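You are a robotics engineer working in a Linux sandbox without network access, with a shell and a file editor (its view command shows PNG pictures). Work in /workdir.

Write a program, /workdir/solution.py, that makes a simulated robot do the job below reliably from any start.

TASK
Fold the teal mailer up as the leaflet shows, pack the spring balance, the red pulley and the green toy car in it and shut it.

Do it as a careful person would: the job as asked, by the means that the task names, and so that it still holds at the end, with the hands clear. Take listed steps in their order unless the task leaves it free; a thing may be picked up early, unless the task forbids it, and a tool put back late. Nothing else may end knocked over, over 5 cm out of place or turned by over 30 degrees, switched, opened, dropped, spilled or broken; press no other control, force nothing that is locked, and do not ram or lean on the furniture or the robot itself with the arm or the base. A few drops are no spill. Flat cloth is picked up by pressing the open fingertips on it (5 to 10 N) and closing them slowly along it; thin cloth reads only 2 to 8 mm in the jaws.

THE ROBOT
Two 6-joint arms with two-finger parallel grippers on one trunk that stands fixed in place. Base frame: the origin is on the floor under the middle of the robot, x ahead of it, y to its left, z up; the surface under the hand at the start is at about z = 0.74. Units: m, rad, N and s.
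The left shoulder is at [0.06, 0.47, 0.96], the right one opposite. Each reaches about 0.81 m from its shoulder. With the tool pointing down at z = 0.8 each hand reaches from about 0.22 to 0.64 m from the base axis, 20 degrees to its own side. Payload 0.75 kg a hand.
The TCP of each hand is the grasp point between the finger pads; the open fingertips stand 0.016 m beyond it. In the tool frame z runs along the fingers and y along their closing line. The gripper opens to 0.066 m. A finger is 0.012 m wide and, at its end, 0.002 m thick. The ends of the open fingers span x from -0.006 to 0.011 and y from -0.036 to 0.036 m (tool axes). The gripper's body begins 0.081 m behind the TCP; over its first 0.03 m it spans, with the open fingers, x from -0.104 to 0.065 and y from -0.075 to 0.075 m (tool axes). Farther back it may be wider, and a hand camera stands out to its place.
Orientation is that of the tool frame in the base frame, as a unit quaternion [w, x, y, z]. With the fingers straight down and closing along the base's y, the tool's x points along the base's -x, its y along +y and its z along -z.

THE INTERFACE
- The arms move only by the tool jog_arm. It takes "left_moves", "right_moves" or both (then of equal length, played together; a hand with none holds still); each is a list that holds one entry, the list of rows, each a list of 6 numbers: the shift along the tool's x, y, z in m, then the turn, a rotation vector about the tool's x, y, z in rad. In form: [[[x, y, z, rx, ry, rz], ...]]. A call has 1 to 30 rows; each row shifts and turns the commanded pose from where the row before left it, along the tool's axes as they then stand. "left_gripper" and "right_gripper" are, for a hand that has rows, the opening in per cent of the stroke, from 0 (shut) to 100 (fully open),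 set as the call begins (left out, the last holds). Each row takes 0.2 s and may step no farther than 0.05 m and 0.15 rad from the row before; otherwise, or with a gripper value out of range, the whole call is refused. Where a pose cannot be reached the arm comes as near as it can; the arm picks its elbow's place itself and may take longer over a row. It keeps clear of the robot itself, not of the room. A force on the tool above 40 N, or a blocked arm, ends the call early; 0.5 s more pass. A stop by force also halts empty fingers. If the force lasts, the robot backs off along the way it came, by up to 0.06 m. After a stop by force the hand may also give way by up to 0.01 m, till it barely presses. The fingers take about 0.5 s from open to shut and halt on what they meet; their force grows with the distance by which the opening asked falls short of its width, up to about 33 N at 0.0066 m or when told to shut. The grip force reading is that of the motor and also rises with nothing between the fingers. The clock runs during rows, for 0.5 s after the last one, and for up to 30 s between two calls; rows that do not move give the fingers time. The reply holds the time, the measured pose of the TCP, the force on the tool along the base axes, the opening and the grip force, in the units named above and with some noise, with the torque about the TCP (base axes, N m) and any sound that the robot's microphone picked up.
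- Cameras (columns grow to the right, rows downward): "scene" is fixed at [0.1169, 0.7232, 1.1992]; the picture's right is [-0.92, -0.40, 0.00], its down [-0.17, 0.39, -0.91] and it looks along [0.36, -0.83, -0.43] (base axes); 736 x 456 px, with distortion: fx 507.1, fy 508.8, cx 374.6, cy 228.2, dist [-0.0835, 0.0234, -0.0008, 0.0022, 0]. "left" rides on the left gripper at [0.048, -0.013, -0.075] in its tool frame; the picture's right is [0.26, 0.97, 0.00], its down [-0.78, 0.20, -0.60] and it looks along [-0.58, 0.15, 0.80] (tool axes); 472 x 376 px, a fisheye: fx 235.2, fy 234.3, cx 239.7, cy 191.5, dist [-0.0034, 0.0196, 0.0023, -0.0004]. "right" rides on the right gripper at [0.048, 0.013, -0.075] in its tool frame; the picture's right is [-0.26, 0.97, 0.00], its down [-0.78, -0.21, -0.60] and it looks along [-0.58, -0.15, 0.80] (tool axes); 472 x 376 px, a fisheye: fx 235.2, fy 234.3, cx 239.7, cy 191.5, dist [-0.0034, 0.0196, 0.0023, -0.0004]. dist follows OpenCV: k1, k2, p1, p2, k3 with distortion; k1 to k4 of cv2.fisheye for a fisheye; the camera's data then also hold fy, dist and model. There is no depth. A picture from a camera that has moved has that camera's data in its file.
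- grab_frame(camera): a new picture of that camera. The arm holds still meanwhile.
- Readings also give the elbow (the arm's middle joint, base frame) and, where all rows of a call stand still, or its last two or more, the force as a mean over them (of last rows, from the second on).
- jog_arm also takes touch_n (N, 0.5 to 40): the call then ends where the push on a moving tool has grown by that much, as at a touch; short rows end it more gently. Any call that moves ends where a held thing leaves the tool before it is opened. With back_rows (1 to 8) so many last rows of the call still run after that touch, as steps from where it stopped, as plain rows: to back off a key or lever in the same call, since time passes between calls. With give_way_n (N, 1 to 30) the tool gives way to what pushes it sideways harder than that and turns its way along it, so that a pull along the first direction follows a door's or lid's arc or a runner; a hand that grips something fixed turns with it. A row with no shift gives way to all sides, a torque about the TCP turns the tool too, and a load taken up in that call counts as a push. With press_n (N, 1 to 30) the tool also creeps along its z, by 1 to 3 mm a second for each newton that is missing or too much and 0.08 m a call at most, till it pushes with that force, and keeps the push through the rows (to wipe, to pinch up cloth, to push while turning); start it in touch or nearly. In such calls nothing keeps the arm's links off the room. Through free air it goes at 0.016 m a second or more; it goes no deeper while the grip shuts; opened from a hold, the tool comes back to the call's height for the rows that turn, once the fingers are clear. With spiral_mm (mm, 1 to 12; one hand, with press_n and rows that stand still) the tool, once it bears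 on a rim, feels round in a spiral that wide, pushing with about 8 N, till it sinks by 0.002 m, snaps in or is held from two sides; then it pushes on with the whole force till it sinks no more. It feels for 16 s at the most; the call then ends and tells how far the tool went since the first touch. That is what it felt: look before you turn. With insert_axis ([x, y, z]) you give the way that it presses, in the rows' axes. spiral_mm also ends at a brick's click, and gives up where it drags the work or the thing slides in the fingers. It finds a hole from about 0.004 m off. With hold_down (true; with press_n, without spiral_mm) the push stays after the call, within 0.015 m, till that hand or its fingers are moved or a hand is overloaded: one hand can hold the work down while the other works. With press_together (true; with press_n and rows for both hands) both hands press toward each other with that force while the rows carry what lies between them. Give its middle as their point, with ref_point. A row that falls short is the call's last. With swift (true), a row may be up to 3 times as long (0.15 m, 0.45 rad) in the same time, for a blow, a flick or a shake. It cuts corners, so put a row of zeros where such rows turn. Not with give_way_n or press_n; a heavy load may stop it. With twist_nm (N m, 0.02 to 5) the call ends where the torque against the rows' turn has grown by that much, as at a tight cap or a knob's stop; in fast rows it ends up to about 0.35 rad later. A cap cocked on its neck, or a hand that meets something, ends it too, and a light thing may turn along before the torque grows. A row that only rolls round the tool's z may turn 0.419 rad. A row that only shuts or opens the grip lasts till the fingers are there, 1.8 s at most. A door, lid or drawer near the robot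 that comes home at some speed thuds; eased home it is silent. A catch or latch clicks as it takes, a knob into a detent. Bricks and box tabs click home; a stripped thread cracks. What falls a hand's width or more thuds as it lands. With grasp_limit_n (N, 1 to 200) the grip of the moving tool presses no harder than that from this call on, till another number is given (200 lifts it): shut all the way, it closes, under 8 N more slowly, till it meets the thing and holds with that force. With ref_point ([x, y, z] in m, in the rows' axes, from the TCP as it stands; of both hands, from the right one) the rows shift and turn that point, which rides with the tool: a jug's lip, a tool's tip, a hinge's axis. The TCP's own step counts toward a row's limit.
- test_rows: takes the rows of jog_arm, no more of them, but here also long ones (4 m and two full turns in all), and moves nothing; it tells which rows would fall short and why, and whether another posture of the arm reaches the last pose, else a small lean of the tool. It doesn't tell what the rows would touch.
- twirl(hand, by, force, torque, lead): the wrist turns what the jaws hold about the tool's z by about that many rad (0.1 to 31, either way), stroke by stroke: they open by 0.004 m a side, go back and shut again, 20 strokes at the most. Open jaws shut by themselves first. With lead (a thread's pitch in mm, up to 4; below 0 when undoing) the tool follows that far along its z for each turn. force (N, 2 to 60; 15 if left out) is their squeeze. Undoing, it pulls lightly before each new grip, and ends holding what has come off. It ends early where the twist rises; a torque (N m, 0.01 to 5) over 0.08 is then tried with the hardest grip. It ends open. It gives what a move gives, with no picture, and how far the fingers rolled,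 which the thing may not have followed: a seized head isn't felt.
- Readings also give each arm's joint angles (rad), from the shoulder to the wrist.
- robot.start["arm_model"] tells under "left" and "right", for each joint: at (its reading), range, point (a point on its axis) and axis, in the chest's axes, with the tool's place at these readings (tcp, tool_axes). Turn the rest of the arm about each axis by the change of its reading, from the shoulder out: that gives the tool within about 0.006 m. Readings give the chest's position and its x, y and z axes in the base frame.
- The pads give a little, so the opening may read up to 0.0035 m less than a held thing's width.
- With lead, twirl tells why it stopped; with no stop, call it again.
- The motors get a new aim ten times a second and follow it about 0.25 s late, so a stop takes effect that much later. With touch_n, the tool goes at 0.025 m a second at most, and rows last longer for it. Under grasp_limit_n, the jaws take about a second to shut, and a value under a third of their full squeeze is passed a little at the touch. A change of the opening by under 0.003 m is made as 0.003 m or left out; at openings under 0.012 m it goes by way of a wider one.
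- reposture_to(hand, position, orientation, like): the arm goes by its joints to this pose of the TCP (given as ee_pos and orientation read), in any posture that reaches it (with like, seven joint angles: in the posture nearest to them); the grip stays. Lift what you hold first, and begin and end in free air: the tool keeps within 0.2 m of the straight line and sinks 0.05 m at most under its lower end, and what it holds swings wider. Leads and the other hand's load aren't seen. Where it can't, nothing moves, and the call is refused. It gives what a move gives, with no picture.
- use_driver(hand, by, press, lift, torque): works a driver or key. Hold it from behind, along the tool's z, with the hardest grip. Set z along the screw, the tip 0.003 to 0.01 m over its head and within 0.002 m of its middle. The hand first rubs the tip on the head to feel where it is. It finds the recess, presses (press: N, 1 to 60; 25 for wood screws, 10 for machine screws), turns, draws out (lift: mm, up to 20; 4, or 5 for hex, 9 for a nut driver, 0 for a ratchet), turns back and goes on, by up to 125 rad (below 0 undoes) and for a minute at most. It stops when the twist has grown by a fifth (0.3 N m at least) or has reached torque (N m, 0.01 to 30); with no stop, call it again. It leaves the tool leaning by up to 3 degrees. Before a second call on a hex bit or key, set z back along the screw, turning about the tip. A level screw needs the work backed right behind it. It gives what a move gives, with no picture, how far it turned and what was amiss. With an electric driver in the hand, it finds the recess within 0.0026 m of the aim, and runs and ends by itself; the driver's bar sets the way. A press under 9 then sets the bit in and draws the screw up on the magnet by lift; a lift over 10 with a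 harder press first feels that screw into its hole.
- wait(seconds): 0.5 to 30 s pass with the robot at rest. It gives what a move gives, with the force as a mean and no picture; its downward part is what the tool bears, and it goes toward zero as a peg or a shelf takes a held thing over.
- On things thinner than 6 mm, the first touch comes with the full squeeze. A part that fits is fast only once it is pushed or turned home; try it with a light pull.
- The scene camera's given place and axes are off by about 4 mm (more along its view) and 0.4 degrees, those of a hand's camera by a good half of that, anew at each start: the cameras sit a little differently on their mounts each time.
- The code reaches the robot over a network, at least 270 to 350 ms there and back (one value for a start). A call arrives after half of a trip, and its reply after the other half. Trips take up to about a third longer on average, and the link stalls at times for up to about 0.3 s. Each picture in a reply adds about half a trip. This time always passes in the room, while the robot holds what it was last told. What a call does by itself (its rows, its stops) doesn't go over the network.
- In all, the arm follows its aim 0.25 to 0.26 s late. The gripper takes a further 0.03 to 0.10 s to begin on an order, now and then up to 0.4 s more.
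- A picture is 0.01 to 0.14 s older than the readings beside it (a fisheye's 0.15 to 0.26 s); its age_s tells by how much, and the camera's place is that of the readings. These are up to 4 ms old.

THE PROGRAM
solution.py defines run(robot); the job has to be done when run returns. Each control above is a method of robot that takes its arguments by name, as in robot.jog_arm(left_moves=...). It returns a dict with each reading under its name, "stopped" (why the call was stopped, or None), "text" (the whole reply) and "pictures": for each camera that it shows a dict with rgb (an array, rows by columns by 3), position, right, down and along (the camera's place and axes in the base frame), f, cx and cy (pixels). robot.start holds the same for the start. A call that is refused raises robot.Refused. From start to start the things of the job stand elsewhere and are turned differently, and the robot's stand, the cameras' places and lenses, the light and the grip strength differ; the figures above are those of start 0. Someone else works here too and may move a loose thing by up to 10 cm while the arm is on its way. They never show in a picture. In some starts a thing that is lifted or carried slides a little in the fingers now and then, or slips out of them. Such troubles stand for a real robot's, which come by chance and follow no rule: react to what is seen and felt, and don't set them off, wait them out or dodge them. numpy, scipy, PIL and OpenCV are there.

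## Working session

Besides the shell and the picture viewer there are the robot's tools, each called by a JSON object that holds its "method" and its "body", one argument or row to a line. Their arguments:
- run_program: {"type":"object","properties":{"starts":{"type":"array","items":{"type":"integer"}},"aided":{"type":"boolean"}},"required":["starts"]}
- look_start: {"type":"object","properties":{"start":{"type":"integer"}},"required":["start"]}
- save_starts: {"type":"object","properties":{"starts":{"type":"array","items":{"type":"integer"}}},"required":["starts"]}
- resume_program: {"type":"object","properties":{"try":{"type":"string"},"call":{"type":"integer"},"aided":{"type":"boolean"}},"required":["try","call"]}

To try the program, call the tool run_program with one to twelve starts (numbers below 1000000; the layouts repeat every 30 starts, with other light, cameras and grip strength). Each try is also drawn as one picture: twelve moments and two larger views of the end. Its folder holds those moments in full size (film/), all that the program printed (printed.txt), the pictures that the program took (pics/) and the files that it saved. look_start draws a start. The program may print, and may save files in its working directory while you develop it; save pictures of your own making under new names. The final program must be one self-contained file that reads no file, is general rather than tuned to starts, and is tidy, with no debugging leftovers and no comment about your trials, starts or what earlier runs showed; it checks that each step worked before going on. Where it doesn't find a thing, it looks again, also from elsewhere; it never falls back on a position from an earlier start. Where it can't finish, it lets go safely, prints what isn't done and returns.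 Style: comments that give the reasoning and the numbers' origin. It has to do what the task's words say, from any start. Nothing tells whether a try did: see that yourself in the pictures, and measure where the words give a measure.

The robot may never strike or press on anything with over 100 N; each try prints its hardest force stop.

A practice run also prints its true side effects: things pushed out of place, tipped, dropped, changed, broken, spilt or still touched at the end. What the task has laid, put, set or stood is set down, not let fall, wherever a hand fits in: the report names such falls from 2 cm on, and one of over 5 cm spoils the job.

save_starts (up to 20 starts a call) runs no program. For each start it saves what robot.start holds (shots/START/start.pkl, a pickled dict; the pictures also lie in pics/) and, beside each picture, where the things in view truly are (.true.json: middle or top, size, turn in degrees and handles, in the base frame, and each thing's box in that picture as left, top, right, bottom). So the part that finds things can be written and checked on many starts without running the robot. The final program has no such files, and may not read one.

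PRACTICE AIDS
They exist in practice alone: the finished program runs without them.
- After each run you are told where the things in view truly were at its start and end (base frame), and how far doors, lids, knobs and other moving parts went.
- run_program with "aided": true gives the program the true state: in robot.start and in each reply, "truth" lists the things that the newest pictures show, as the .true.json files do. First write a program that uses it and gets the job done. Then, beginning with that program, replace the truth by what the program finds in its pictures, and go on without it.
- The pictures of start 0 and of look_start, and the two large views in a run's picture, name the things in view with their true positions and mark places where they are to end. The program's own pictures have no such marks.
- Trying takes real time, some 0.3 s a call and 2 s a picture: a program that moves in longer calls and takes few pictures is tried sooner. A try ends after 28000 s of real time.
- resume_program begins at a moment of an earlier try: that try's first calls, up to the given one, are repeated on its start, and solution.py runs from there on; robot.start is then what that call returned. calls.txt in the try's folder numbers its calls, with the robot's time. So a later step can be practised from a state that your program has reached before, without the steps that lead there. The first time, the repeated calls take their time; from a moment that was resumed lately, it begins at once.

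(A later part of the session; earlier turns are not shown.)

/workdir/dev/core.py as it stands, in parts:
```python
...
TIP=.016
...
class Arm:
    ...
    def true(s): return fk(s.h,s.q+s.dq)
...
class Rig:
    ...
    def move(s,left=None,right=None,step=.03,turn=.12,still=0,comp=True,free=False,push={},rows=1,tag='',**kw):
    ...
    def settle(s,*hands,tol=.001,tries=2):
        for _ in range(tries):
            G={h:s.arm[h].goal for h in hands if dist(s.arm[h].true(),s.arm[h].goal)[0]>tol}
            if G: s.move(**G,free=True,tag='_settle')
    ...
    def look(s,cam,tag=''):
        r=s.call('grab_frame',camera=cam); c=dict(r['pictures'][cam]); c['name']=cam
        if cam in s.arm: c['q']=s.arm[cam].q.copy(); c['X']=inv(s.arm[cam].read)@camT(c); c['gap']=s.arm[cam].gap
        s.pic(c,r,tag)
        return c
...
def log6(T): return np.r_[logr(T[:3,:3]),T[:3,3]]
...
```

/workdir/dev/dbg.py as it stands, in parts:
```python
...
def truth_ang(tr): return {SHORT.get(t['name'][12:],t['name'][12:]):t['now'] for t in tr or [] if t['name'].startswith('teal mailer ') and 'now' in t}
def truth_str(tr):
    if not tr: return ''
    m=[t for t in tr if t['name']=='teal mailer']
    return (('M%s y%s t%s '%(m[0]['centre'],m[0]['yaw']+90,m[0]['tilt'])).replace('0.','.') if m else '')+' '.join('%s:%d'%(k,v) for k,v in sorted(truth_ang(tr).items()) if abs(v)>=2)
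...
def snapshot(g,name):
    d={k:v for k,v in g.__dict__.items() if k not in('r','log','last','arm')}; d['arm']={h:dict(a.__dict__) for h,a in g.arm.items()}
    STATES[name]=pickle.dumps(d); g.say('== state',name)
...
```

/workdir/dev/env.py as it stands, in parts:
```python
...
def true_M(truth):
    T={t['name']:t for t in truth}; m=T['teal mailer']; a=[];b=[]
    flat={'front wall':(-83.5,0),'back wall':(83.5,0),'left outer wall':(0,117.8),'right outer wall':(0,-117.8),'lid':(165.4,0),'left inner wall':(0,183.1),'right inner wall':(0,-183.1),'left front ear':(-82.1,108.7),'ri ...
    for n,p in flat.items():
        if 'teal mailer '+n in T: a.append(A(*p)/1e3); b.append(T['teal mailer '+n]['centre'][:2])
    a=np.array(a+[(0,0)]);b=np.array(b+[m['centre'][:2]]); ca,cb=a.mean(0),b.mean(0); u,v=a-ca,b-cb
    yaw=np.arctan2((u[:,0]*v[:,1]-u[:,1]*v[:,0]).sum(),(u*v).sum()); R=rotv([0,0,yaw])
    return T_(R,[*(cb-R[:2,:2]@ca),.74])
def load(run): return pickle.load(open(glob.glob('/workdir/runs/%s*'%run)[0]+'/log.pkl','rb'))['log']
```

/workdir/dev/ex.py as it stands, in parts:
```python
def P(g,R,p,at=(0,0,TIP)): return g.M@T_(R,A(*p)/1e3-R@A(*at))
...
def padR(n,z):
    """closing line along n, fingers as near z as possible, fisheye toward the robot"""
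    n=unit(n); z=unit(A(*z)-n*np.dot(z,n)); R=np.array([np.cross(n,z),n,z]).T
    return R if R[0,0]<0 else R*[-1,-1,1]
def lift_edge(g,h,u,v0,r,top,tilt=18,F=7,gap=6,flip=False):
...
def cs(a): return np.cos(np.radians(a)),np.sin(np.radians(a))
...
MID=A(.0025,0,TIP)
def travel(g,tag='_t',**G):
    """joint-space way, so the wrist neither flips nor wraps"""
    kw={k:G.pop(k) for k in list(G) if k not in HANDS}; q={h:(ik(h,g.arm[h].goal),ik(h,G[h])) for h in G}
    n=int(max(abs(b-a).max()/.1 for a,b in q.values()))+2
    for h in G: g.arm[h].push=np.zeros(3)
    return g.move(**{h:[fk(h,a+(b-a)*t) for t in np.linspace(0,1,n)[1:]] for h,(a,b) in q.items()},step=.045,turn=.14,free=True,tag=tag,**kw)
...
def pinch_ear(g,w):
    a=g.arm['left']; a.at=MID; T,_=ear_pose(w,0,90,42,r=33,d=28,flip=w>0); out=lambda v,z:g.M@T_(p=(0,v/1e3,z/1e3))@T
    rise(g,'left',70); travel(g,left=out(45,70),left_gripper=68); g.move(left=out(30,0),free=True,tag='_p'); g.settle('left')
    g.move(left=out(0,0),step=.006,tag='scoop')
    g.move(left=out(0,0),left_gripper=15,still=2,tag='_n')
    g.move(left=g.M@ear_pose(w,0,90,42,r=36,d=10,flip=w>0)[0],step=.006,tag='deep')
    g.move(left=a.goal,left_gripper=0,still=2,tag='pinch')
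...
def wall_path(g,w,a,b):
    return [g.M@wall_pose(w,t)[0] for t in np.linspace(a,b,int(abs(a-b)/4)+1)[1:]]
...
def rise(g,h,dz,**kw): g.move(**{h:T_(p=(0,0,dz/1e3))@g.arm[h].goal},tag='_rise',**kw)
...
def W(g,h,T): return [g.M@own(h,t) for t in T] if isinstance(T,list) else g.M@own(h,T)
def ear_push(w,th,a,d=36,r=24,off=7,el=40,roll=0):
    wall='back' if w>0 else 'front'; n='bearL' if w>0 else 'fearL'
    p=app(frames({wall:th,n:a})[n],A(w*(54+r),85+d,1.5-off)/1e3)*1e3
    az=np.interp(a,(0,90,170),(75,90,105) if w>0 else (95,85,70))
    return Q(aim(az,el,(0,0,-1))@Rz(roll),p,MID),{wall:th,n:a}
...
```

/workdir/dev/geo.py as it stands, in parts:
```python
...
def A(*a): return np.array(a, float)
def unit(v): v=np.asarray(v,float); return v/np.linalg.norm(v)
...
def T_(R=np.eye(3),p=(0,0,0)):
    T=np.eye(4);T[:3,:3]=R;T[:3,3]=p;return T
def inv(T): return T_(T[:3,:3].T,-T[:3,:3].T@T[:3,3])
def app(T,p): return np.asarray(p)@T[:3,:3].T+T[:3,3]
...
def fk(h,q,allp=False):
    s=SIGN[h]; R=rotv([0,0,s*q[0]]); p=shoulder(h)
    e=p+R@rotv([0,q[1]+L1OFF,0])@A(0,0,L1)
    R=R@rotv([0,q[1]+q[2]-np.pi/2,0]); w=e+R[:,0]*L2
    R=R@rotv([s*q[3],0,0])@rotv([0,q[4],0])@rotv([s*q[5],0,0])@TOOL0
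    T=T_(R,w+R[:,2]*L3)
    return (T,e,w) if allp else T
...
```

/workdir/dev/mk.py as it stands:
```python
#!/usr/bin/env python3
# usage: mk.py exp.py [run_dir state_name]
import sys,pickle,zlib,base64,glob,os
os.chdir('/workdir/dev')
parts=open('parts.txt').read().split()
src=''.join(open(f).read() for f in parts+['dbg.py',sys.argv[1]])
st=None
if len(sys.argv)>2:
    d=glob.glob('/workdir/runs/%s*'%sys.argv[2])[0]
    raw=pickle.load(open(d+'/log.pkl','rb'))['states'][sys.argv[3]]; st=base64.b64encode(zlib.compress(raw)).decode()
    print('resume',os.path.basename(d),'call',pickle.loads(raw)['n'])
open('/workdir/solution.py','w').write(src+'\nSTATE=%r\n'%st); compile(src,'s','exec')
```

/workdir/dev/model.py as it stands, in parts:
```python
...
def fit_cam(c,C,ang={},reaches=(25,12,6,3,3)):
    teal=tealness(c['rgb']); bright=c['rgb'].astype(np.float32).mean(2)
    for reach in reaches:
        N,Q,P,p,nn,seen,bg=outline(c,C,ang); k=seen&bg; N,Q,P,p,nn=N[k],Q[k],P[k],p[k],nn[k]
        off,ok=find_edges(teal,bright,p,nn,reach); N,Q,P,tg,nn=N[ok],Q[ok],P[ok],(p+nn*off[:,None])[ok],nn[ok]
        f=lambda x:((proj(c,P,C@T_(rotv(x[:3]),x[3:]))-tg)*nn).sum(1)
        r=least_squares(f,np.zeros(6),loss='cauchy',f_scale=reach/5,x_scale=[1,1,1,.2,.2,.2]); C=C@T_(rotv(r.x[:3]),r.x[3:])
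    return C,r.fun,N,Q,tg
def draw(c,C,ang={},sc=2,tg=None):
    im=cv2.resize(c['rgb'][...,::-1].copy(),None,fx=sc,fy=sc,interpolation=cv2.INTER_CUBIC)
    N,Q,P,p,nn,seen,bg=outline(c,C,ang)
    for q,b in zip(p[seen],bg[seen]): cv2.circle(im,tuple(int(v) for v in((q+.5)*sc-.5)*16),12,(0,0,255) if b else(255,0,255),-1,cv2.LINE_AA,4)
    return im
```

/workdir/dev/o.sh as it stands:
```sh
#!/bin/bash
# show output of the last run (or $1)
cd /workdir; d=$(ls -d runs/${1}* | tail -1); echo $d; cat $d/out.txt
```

```bash
cd /workdir; cat >> dev/ex.py <<'E'
def raise_wall(g,w):
    lift_edge(g,'left',78*w,85,49,30); g.look('left','lifted')
    pinch_ear(g,w)
    for a,b,F in((0,40,2.5),(40,90,2.5),(90,143,2)): g.move(left=wall_path(g,w,a,b),push={'left':g.M[:3,0]*-F*w},tag='raise%d'%b)
    g.move(left=wall_path(g,w,143,84),push={'left':(0,0,0)},tag='back')
    g.move(left=g.arm['left'].goal,left_gripper=80,still=2,tag='_open')
    g.move(left=T_(p=g.M[:3,1]*.06)@g.arm['left'].goal,tag='out')
def fold_ear(g,h,w,top=170):
    g.arm[h].at=MID; kw=dict(roll=-90,el=37) if w>0 else dict(roll=180,el=40)
    E=lambda a,**k:ear_push(w,80,a,**kw,**k)[0]
    rise(g,h,60); travel(g,**{h:W(g,h,T_(p=(0,.04,.06))@E(-25)),h+'_gripper':0}); g.move(**{h:W(g,h,E(-25))},free=True,tag='_e'); g.settle(h)
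    for a,b in((-25,90),(90,140),(140,top)): g.move(**{h:W(g,h,[E(t) for t in np.linspace(a,b,int((b-a)/9)+1)[1:]])},tag='ear%d'%b)
    g.look('scene','ear')
    g.move(**{h:W(g,h,[E(t) for t in np.linspace(top,75,10)[1:]])},tag='earback')
    g.move(**{h:W(g,h,T_(p=(0,.05,.03))@E(75))},tag='_e'); g.look(h,'ear')
E
cat > dev/e2.py <<'E'
VERB=True
def main(g):
    rise(g,'left',80); raise_wall(g,-1); g.look('scene','front'); snapshot(g,'walls')
    fold_ear(g,'left',1); snapshot(g,'bearL')
    fold_ear(g,'left',-1); snapshot(g,'fearL')
E
dev/mk.py e2.py 020 free
```

```text
resume 020_start23 call 61
```

{"method": "resume_program", "body": {
  "try": "runs/020_start23",
  "call": 61,
  "aided": true
}}

```text
start 23: the program ran to its end; ended at 202 s after 51 calls; force stops 1, the hardest at 44 N; side effects: kit box right side is still touched; picture: runs/021_start23/film.png
truly, at the start (base frame, m): teal mailer middle [0.343, 0.072, 0.741], turned -95.0 degrees; spring balance middle [0.44, -0.339, 0.77], turned 4.0 degrees; teal mailer inside top [0.347, 0.071, 0.743], turned -95.0 degrees; red pulley middle [0.433, -0.269, 0.77], turned 4.0 degrees; green toy car middle [0.442, -0.409, 0.774], turned 4.0 degrees; green car rear left wheel middle [0.419, -0.4, 0.768], turned to 0.0 degrees (shut 0.0, open 360.0); goods board middle [0.437, -0.339, 0.754], turned 4.0 degrees; green car front left wheel middle [0.465, -0.397, 0.768], turned to 0.0 degrees (shut 0.0, open 360.0); teal mailer back wall middle [0.426, 0.064, 0.741], turned to -0.0 degrees (shut 90.0, open 0.0); teal mailer right outer wall middle [0.332, -0.046, 0.741], turned to -0.0 degrees (shut 90.0, open 0.0); teal mailer right back ear middle [0.415, -0.044, 0.741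], turned to 0.0 degrees (shut 90.0, open 0.0); teal mailer front wall middle [0.26, 0.079, 0.741], turned to 0.0 degrees (shut 90.0, open 0.0); teal mailer right wall top middle [0.329, -0.079, 0.741], turned to 0.0 degrees (shut 90.0, open 0.0); teal mailer right front ear middle [0.251, -0.029, 0.741], turned to -0.0 degrees (shut 90.0, open 0.0); teal mailer right inner wall middle [0.326, -0.111, 0.741], turned to 0.0 degrees (shut 90.0, open 0.0); teal mailer lid middle [0.508, 0.056, 0.741], turned to -0.0 degrees (shut 90.0, open 0.0)
truly, at the end (base frame, m): teal mailer middle [0.309, 0.031, 0.741], turned -84.0 degrees; spring balance middle [0.44, -0.339, 0.77], turned 4.0 degrees; teal mailer inside top [0.313, 0.031, 0.743], turned -84.0 degrees; red pulley middle [0.433, -0.269, 0.77], turned 4.0 degrees; teal mailer right outer wall middle [0.322, -0.087, 0.741], turned to -0.0 degrees (shut 90.0, open 0.0); teal mailer right wall top middle [0.325, -0.119, 0.742], turned to 0.1 degrees (shut 90.0, open 0.0); teal mailer right back ear middle [0.384, -0.07, 0.768], turned to -9.3 degrees (shut 90.0, open 0.0); teal mailer right inner wall middle [0.329, -0.152, 0.742], turned to 0.0 degrees (shut 90.0, open 0.0); teal mailer left inner wall middle [0.289, 0.213, 0.742], turned to -0.0 degrees (shut 90.0, open 0.0); teal mailer right front ear middle [0.239, -0.086, 0.742], turned to 1.2 degrees (shut 90.0, open 0.0); teal mailer left wall top middle [0.292, 0.18, 0.742], turned to -0.0 degrees (shut 90.0, open 0.0); teal mailer left back ear middle [0.36, 0.145, 0.768], turned to -6.8 degrees (shut 90.0, open 0.0); teal mailer right lid wing middle [0.398, -0.059, 0.851], turned to 0.8 degrees (shut 90.0, open 0.0); teal mailer left lid wing middle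 [0.377, 0.137, 0.85], turned to -0.1 degrees (shut 90.0, open 0.0); teal mailer left outer wall middle [0.296, 0.148, 0.742], turned to 0.0 degrees (shut 90.0, open 0.0); teal mailer back wall middle [0.369, 0.037, 0.77], turned to 76.9 degrees (shut 90.0, open 0.0)
truly, parts that move: green car rear left wheel turns from 0 (shut) to 360 (open) degrees: 0 at the start, 0 to 0 on the way, 0 at the end; green car front left wheel turns from 0 (shut) to 360 (open) degrees: 0 at the start, 0 to 0 on the way, 0 at the end; teal mailer back wall turns from 90 (shut) to 0 (open) degrees: -0 at the start, -0.2 to 87.1 on the way, 76.9 at the end; teal mailer right outer wall turns from 90 (shut) to 0 (open) degrees: -0 at the start, -3.5 to 2.9 on the way, -0 at the end; teal mailer right back ear turns from 90 (shut) to 0 (open) degrees: 0 at the start, -22.1 to 0.9 on the way, -9.3 at the end; teal mailer front wall turns from 90 (shut) to 0 (open) degrees: 0 at the start, 0 to 0 on the way, 0 at the end; teal mailer right wall top turns from 90 (shut) to 0 (open) degrees: 0 at the start, 0 to 2.6 on the way, 0.1 at the end; teal mailer right front ear turns from 90 (shut) to 0 (open) degrees: -0 at the start, -0 to 2.6 on the way, 1.2 at the end
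```

```bash
cd /workdir; dev/o.sh
```

```text
runs/021_start23
66 touch l at[-77.8 139.5   0.2] e[ 0.2 -0.5  0.6] F[-1  4 14] g65.9 M[.342, .072, .742] y-5.0 t0 bearR:-9
67 side l at[-81.2 127.9   0.3] e[-3.2 -5.1  0.7] F[-2  9  4] g65.9 M[.341, .072, .742] y-4.0 t0 bearR:-9
68 unload l at[-81.1 127.8   1. ] e[-3.1 -5.2  0.4] F[ 3  3 -3] g65.9 M[.341, .072, .742] y-4.0 t0 bearR:-9
69 arc l at[-77.8 119.4  27.8] e[ 0.2 -7.2  3.3] F[ 0  0 -4] g65.9 M[.341, .072, .742] y-4.0 t0 bearR:-9 fearL:3
72 pic left lifted M[.341, .072, .742] y-4.0 t0 bearL:-7 bearR:-9 fearL:3
78 scoop l at[-86.8 113.7  18.5] e[ 0.2  7.9 -1.7] F[-4  8  3] g45.8 M[.341, .072, .742] y-4.0 t0 bearR:-9 fearL:2
80    ! stopped in row 4 (left hand): the force on the tool passed its limit at 44 N (the readings are from after the stop); the commanded pose is now the measured one
80 deep l at[-80.  118.9   7.6] e[0. 0. 0.] F[-1  2  0] g11.4 M[.345, .066, .742] y-4.0 t0 bearR:-9
81 pinch l at[-78.8 118.4   8. ] e[ 1.2 -0.5  0.4] F[ 1 -1 -4] g0.0 M[.345, .066, .742] y-4.0 t0 bearL:-7 bearR:-9 fearL:3
82 raise40 l at[-70.7  94.8  32.6] e[7.7 1.1 4.2] F[-3  0  3] g0.0 M[.345, .066, .742] y-4.0 t0 bearR:-9 fearL:3
83 raise90 l at[-45.8  97.2  40.8] e[8.2 2.2 3.3] F[-1  1  1] g0.0 M[.345, .066, .742] y-4.0 t0 bearL:-7 bearR:-9 fearL:3
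84 raise143 l at[-21.7  93.4  30.4] e[ 6.5 -0.3  3.3] F[-2  0  2] g0.0 M[.345, .066, .742] y-4.0 t0 bearL:-7 bearR:-9 fearL:3
85 back l at[-55.7  92.2  42.5] e[ 1.3 -2.7  5.1] F[ 2 -1 -4] g0.0 M[.345, .066, .742] y-4.0 t0 bearL:-7 bearR:-9 fearL:3
87 out l at[-52.4 152.9  41.8] e[ 4.6 -2.1  4.4] F[ 3 -1 -4] g53.1 M[.345, .066, .742] y-4.0 t0 bearL:-7 bearR:-9 fearL:3
88 pic scene front M[.345, .066, .742] y-4.0 t0 bearL:-7 bearR:-9 fearL:3
88 == state walls
94 ear90 l at[26.1 95.5 37.2] e[3.4 3.5 5.8] F[ 4  1 -3] g0.0 M[.317, .067, .742] y7.0 t0 back:81 bearL:-5 bearR:-9
95 ear140 l at[34.5 65.1 35.8] e[4.4 3.2 5.7] F[-3  3  4] g0.0 M[.312, .036, .741] y5.0 t0 back:80 bearL:-6 bearR:-9
96 ear170 l at[46.9 53.5 30.3] e[1.7 2.7 2.9] F[-3  2  3] g0.0 M[.314, .031, .742] y4.0 t0 back:76 bearL:-2 bearR:-9
97 pic scene ear M[.314, .031, .741] y4.0 t0 back:76 bearL:-2 bearR:-9
98 earback l at[ 27.2 102.6  31.9] e[1.5 1.5 1.1] F[-3  1  2] g0.0 M[.309, .03, .741] y6.0 t0 bearL:-6 bearR:-9
100 pic left ear M[.309, .03, .741] y6.0 t0 back:76 bearL:-6 bearR:-9
100 == state bearL
106 ear90 l at[-20.7  92.5  29.9] e[ 2.1  0.5 -1.5] F[-3  1  3] g0.0 M[.309, .031, .741] y6.0 t0 back:76 bearL:-6 bearR:-9
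107 ear140 l at[-28.   61.2  29.4] e[ 2.1 -0.7 -0.7] F[-3  1  1] g0.0 M[.309, .031, .741] y6.0 t0 bearL:-6 bearR:-9 fearL:3
108 ear170 l at[-42.3  49.5  26.8] e[ 2.9 -1.3 -0.7] F[-3  1  2] g0.0 M[.309, .031, .741] y6.0 t0 bearL:-6 bearR:-9 fearL:3
109 pic scene ear M[.309, .031, .741] y6.0 t0 bearL:-6 bearR:-9 fearL:3
110 earback l at[-24.2 100.8  33.2] e[ 1.5 -0.2  2.4] F[ 3 -1 -4] g0.0 M[.309, .031, .741] y6.0 t0 back:76 bearL:-6 bearR:-9
112 pic left ear M[.309, .031, .741] y6.0 t0 back:76 bearL:-6 bearR:-9
112 == state fearL
```

View /workdir/runs/021_start23/film.png

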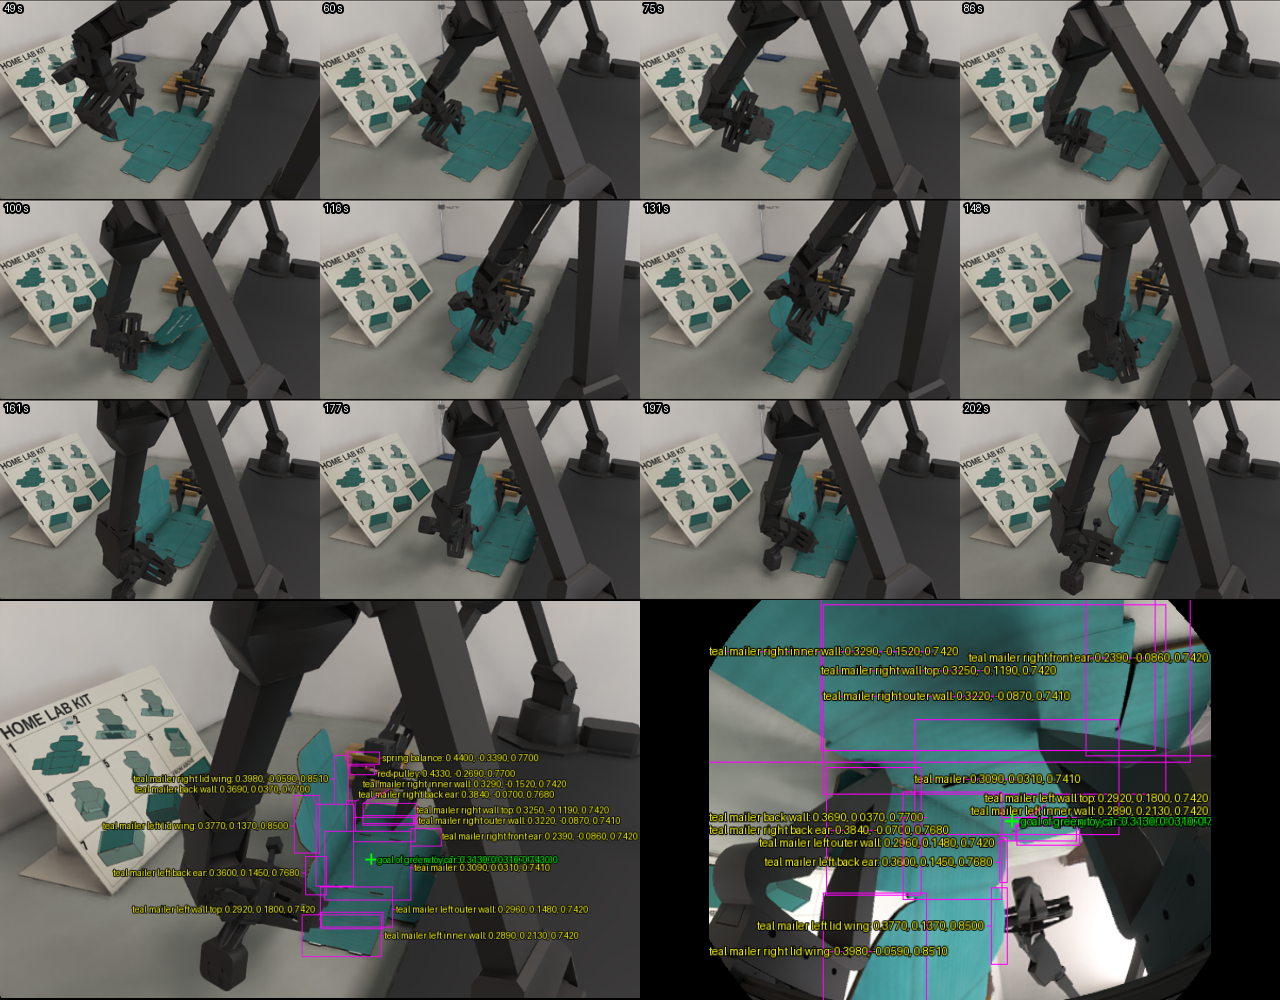

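```bash
cd /workdir; cat > dev/e3.py <<'E'
def trial(g,u,v0,r,name,tilt=18,Fd=2,Fs=7,hover=None,up=6,rows=6,gap=6):
    h='left'; a=g.arm[h]; s=1
    R=padR((0,*cs(-tilt)),(0,0,-1)); at=A(.0025,.033,TIP); a.at=at
    Wf=lambda F:g.M[:3,:3]@A(*F); d=unit(A(-u,-150-134,0))
    pt=lambda rr,z:P(g,R,(u,v0+rr,z),at)
    g.move(left=pt(r+gap,10),tag='_l',free=True,left_gripper=100); g.settle(h)
    g.move(left=pt(r+gap,-.4),step=.003,push={h:Wf((0,0,-Fd))},tag='_touch'); pos=lambda:app(inv(g.M)@a.true(),at)*1e3; p0=pos(); f0=a.force[2]
    z=-.4; F=-Fd
    if hover is not None: z=p0[2]+hover; F=0; g.move(left=pt(r+gap,z),rows=2,push={h:(0,0,0)},tag='_'); 
    g.move(left=pt(r-1,z),rows=3,still=1,push={h:Wf(d*Fs+(0,0,F))},tag='_side'); p1=pos(); f1=g.M[:3,:3].T@a.force
    g.move(left=pt(r-1,up),rows=rows,push={h:Wf(d*Fs)},tag='_up'); p2=pos(); a1=truth_ang(g.last['truth']).get(name,99)
    g.move(left=a.goal,still=4,tag='_'); a2=truth_ang(g.last['truth']).get(name,99)
    g.move(left=pt(r+12,up),rows=2,push={h:(0,0,0)},tag='_'); a3=truth_ang(g.last['truth']).get(name,99)
    g.say('%s t%d Fd%d Fs%d h%s r%d'%(name,tilt,Fd,Fs,hover,rows),'z0 %.1f f%d'%(p0[2],f0),'side',p1[1:]-(v0+r,0),np.round(f1[1:]),'up',p2[1:]-(v0+r,0),'ang %.1f %.1f rest %.1f'%(a1,a2,a3),truth_str(g.last['truth'])[:26])
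def main(g):
    for u,name in((-78,'fearL'),(78,'bearL')):
        rise(g,'left',40); travel(g,left=P(g,padR((0,*cs(-18)),(0,0,-1)),(u,140,60),A(.0025,.033,TIP))); g.look('left','_')
        for kw in(dict(),dict(rows=1),dict(Fd=6),dict(Fd=6,Fs=10),dict(hover=.5,Fs=4),dict(hover=.5),dict(tilt=5),dict(tilt=5,hover=.5,Fs=4),dict(tilt=5,Fd=6),dict(tilt=35),dict(tilt=35,Fd=6),dict(tilt=-5),dict(Fs=4),dict()):
            trial(g,u,85,49,name,**kw)
E
dev/mk.py e3.py 018 held
```

```text
resume 018_start23 call 28
```

{"method": "resume_program", "body": {
  "try": "runs/018_start23",
  "call": 28,
  "aided": true
}}

```text
start 23: the program ran to its end; ended at 396 s after 230 calls; force stops 1, the hardest at 41 N; side effects: kit box right side is still touched; picture: runs/022_start23/film.png
truly, at the start (base frame, m): teal mailer middle [0.343, 0.072, 0.741], turned -95.0 degrees; spring balance middle [0.44, -0.339, 0.77], turned 4.0 degrees; teal mailer inside top [0.347, 0.071, 0.743], turned -95.0 degrees; red pulley middle [0.433, -0.269, 0.77], turned 4.0 degrees; green toy car middle [0.442, -0.409, 0.774], turned 4.0 degrees; green car rear left wheel middle [0.419, -0.4, 0.768], turned to 0.0 degrees (shut 0.0, open 360.0); goods board middle [0.437, -0.339, 0.754], turned 4.0 degrees; green car front left wheel middle [0.465, -0.397, 0.768], turned to 0.0 degrees (shut 0.0, open 360.0); teal mailer back wall middle [0.426, 0.064, 0.741], turned to -0.0 degrees (shut 90.0, open 0.0); teal mailer right outer wall middle [0.332, -0.046, 0.741], turned to -0.0 degrees (shut 90.0, open 0.0); teal mailer right back ear middle [0.415, -0.044, 0.741], turned to 0.0 degrees (shut 90.0, open 0.0); teal mailer front wall middle [0.26, 0.079,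 0.741], turned to 0.0 degrees (shut 90.0, open 0.0); teal mailer right wall top middle [0.329, -0.079, 0.741], turned to 0.0 degrees (shut 90.0, open 0.0); teal mailer right front ear middle [0.251, -0.029, 0.741], turned to -0.0 degrees (shut 90.0, open 0.0); teal mailer right inner wall middle [0.326, -0.111, 0.741], turned to 0.0 degrees (shut 90.0, open 0.0); teal mailer lid middle [0.508, 0.056, 0.741], turned to -0.0 degrees (shut 90.0, open 0.0)
truly, at the end (base frame, m): teal mailer middle [0.343, 0.039, 0.742], turned -97.0 degrees; spring balance middle [0.44, -0.339, 0.77], turned 4.0 degrees; teal mailer inside top [0.347, 0.039, 0.743], turned -97.0 degrees; red pulley middle [0.433, -0.269, 0.77], turned 4.0 degrees; green toy car middle [0.442, -0.409, 0.774], turned 4.0 degrees; teal mailer right outer wall middle [0.328, -0.078, 0.742], turned to -0.0 degrees (shut 90.0, open 0.0); teal mailer right wall top middle [0.324, -0.111, 0.742], turned to 0.2 degrees (shut 90.0, open 0.0); teal mailer left back ear middle [0.438, 0.137, 0.742], turned to 0.0 degrees (shut 90.0, open 0.0); teal mailer right inner wall middle [0.32, -0.143, 0.742], turned to 0.0 degrees (shut 90.0, open 0.0); teal mailer left wall top middle [0.362, 0.189, 0.742], turned to 0.0 degrees (shut 90.0, open 0.0); teal mailer right back ear middle [0.411, -0.079, 0.742], turned to 1.3 degrees (shut 90.0, open 0.0); teal mailer left inner wall middle [0.366, 0.221, 0.742], turned to -0.0 degrees (shut 90.0, open 0.0); teal mailer left outer wall middle [0.358, 0.156, 0.742], turned to 0.0 degrees (shut 90.0, open 0.0); teal mailer right front ear middle [0.248, -0.058, 0.742], turned to 1.3 degrees (shut 90.0, open 0.0); teal mailer left lid wing middle [0.52, 0.116, 0.742], turned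 to 0.0 degrees (shut 90.0, open 0.0); teal mailer back wall middle [0.426, 0.029, 0.742], turned to -0.0 degrees (shut 90.0, open 0.0)
truly, parts that move: green car rear left wheel turns from 0 (shut) to 360 (open) degrees: 0 at the start, 0 to 0 on the way, 0 at the end; green car front left wheel turns from 0 (shut) to 360 (open) degrees: 0 at the start, 0 to 0 on the way, 0 at the end; teal mailer back wall turns from 90 (shut) to 0 (open) degrees: -0 at the start, -0 to -0 on the way, -0 at the end; teal mailer right outer wall turns from 90 (shut) to 0 (open) degrees: -0 at the start, -0.1 to 2 on the way, -0 at the end; teal mailer right back ear turns from 90 (shut) to 0 (open) degrees: 0 at the start, 0 to 1.7 on the way, 1.3 at the end; teal mailer front wall turns from 90 (shut) to 0 (open) degrees: 0 at the start, 0 to 0 on the way, 0 at the end; teal mailer right wall top turns from 90 (shut) to 0 (open) degrees: 0 at the start, 0 to 0.3 on the way, 0.2 at the end; teal mailer right front ear turns from 90 (shut) to 0 (open) degrees: -0 at the start, -0 to 1.9 on the way, 1.3 at the end
```

```bash
cd /workdir; dev/o.sh
```

```text
runs/022_start23
39 fearL t18 Fd2 Fs7 hNone r6 z0 0.1 f12 side [-4.6  0.3] [10.  7.] up [-3.9  7.2] ang 5.5 7.5 rest 0.3 M[.344, .073, .742] y-5.0 
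47 fearL t18 Fd2 Fs7 hNone r1 z0 0.2 f11 side [-4.7  0.9] [6. 2.] up [-4.3  5.9] ang 5.6 7.3 rest 0.3 M[.343, .072, .742] y-5.0 
54 fearL t18 Fd6 Fs7 hNone r6 z0 0.1 f20 side [6.1 0.2] [21. 25.] up [-11.4   9.6] ang 1.3 1.3 rest 1.3 M[.343, .072, .742] y-5.0 
61 fearL t18 Fd6 Fs10 hNone r6 z0 0.1 f21 side [0.6 0.3] [14. 14.] up [-5.4  6.9] ang 8.0 8.9 rest 0.5 M[.343, .072, .742] y-5.0 
69 fearL t18 Fd2 Fs4 h0.5 r6 z0 0.1 f11 side [-5.   0.9] [4. 3.] up [-5.7  8.9] ang 1.2 1.2 rest 1.2 M[.343, .072, .742] y-5.0 
77 fearL t18 Fd2 Fs7 h0.5 r6 z0 0.2 f12 side [-5.3  2. ] [7. 1.] up [-6.   7.6] ang 0.7 0.7 rest 0.7 M[.343, .072, .742] y-5.0 
85 fearL t5 Fd2 Fs7 hNone r6 z0 -0.5 f5 side [-4.4  0.5] [9. 2.] up [-4.6  5.1] ang 5.2 7.6 rest 0.3 M[.344, .072, .742] y-5.0 
94 fearL t5 Fd2 Fs4 h0.5 r6 z0 -0.5 f7 side [-4.3  0.3] [6. 3.] up [-4.4  6.1] ang 0.9 0.9 rest 0.9 M[.344, .072, .742] y-5.0 
102 fearL t5 Fd6 Fs7 hNone r6 z0 -0.5 f8 side [ 3.6 -0.2] [15. 17.] up [-5.   4.5] ang 5.3 7.3 rest 0.4 M[.343, .072, .742] y-5.0 
110 fearL t35 Fd2 Fs7 hNone r6 z0 0.8 f18 side [-5.8  1.3] [6. 4.] up [-7.7  8. ] ang 0.7 0.7 rest 0.7 M[.343, .071, .742] y-5.0 
115    ! stopped in row 4 (left hand): the force on the tool passed its limit at 41 N (the readings are from after the stop); the commanded pose is now the measured one
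118 fearL t35 Fd6 Fs7 hNone r6 z0 0.6 f18 side [7.5 1.3] [2. 4.] up [-13.1  14.4] ang 0.7 0.7 rest 0.7 M[.344, .072, .742] y-5.0 
126 fearL t-5 Fd2 Fs7 hNone r6 z0 6.8 f26 side [-4.3  6.8] [13. 22.] up [-16.2  12.1] ang 0.7 0.7 rest 0.7 M[.347, .064, .742] y-5.0 
134 fearL t18 Fd2 Fs4 hNone r6 z0 0.2 f11 side [2.8 0.4] [12. 15.] up [-10.    9.7] ang 0.7 0.7 rest 0.7 M[.347, .064, .742] y-5.0 
142 fearL t18 Fd2 Fs7 hNone r6 z0 0.4 f13 side [-11.8   2.3] [2. 2.] up [-10.9  11.2] ang 0.7 0.7 rest 0.7 M[.347, .065, .742] y-5.0 
153 bearL t18 Fd2 Fs7 hNone r6 z0 -0.1 f7 side [-24.1   0.6] [1. 2.] up [-26.3  12.8] ang 1.4 1.4 rest 1.4 M[.34, .047, .742] y-5.0 t
161 bearL t18 Fd2 Fs7 hNone r1 z0 -0.4 f13 side [-9.1  0. ] [8. 9.] up [-26.   11.7] ang 1.0 1.0 rest 1.0 M[.34, .047, .742] y-5.0 t
169 bearL t18 Fd6 Fs7 hNone r6 z0 -0.4 f12 side [-1.7  0.3] [12. 12.] up [-28.1  10.3] ang 1.1 1.1 rest 1.1 M[.34, .046, .742] y-5.0 t
177 bearL t18 Fd6 Fs10 hNone r6 z0 -0.4 f12 side [-19.4   0. ] [7. 7.] up [-32.6  11.4] ang 3.0 3.3 rest 1.0 M[.338, .041, .742] y-5.0 
185 bearL t18 Fd2 Fs4 h0.5 r6 z0 -0.3 f10 side [-15.5   0.3] [1. 1.] up [-14.3   9.9] ang 1.0 1.0 rest 1.0 M[.339, .041, .742] y-5.0 
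193 bearL t18 Fd2 Fs7 h0.5 r6 z0 -0.3 f8 side [-27.4   2.6] [2. 2.] up [-25.7   9.2] ang 1.0 1.0 rest 1.0 M[.339, .041, .742] y-5.0 
201 bearL t5 Fd2 Fs7 hNone r6 z0 -1.0 f8 side [-25.5  -0.7] [5. 2.] up [-25.1   8.4] ang 1.0 1.0 rest 1.0 M[.339, .041, .742] y-5.0 
210 bearL t5 Fd2 Fs4 h0.5 r6 z0 -0.7 f4 side [-15.3   1. ] [3. 2.] up [-15.2   8.3] ang 1.0 1.0 rest 1.0 M[.339, .041, .742] y-5.0 
218 bearL t5 Fd6 Fs7 hNone r6 z0 -1.2 f14 side [-3.8 -0.7] [11. 10.] up [-27.5   8.8] ang 1.0 1.0 rest 1.0 M[.339, .041, .742] y-5.0 
226 bearL t35 Fd2 Fs7 hNone r6 z0 0.6 f10 side [-5.9  0.7] [11. 10.] up [-24.1   7.1] ang 1.0 1.0 rest 1.0 M[.339, .041, .742] y-5.0 
234 bearL t35 Fd6 Fs7 hNone r6 z0 0.1 f15 side [2.7 0.8] [14. 16.] up [-25.8   8.7] ang 1.0 1.0 rest 1.0 M[.339, .041, .742] y-5.0 
242 bearL t-5 Fd2 Fs7 hNone r6 z0 6.8 f16 side [-11.2   5.8] [ 7. 11.] up [-22.7   6.9] ang 0.0 0.0 rest 0.0 M[.345, .042, .741] y-8.0 
250 bearL t18 Fd2 Fs4 hNone r6 z0 -0.4 f10 side [-3.4 -0.1] [7. 6.] up [-15.6   8.9] ang 0.0 0.0 rest 0.0 M[.345, .042, .742] y-8.0 
258 bearL t18 Fd2 Fs7 hNone r6 z0 0.1 f8 side [-5.8 -0.1] [9. 7.] up [-23.8   8.2] ang 0.0 0.0 rest 0.0 M[.343, .039, .742] y-7.0 
```

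```bash
cd /workdir
cat > dev/c.py <<'E'
exec(open('/workdir/dev/env.py').read())
for run in('022','021','020'):
  L=load(run)
  for e in L:
    if 'pic' in e and e['pic']['name']=='left' and e['tag'] in('_','lifted'):
        c=e['pic']; M=e['M']; Mt=true_M(e['truth']); ang={k:v for k,v in dict(back=81 if run=='021' else 0).items()}
        C0=inv(M)@e['T']; C,res,N,Q_,tg=fit_cam(c,C0,ang,reaches=(16,10,6,3,3))
        X=inv(e['T'])@fk('left',c['q']+pickle.loads(pickle.load(open(glob.glob('runs/018*')[0]+'/log.pkl','rb'))['states']['held'])['arm']['left']['dq'])
        tip=A(.0025,.033,TIP)
        print(run,e['n'],'Merr',log6(inv(M)@Mt)[2:5]*1e3,'n',len(res),'med',np.median(abs(res)).round(2),'tip model',app(C0@X,tip)*1e3,'seen',app(C@X,tip)*1e3,'rot',np.degrees(log6(C@inv(C0))[:3]))
        if e['n']<40 and run=='022': cv2.imwrite('dev/z.png',draw(c,C,ang,2))
E
python3 dev/c.py
```

```text
022 31 Merr [ 7.88  5.8  -0.53] n 345 med 0.29 tip model [-76.72 140.01  62.92] seen [-75.85 141.38  62.53] rot [ 0.07  0.06 -0.29]
022 145 Merr [12.95  9.49 -8.31] n 264 med 0.37 tip model [ 79.01 140.17  63.81] seen [ 76.15 146.63  63.81] rot [-0.11 -0.04 -0.5 ]
021 72 Merr [23.75 -0.56 -1.62] n 252 med 0.36 tip model [-76.97 149.94  27.84] seen [-71.09 153.8   26.7 ] rot [ 0.17 -0.07 -1.25]
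020 39 Merr [ 7.12  6.   -0.98] n 232 med 0.39 tip model [ 79.27 152.68  26.66] seen [ 79.34 151.98  27.37] rot [ 0.01  0.16 -0.23]
```

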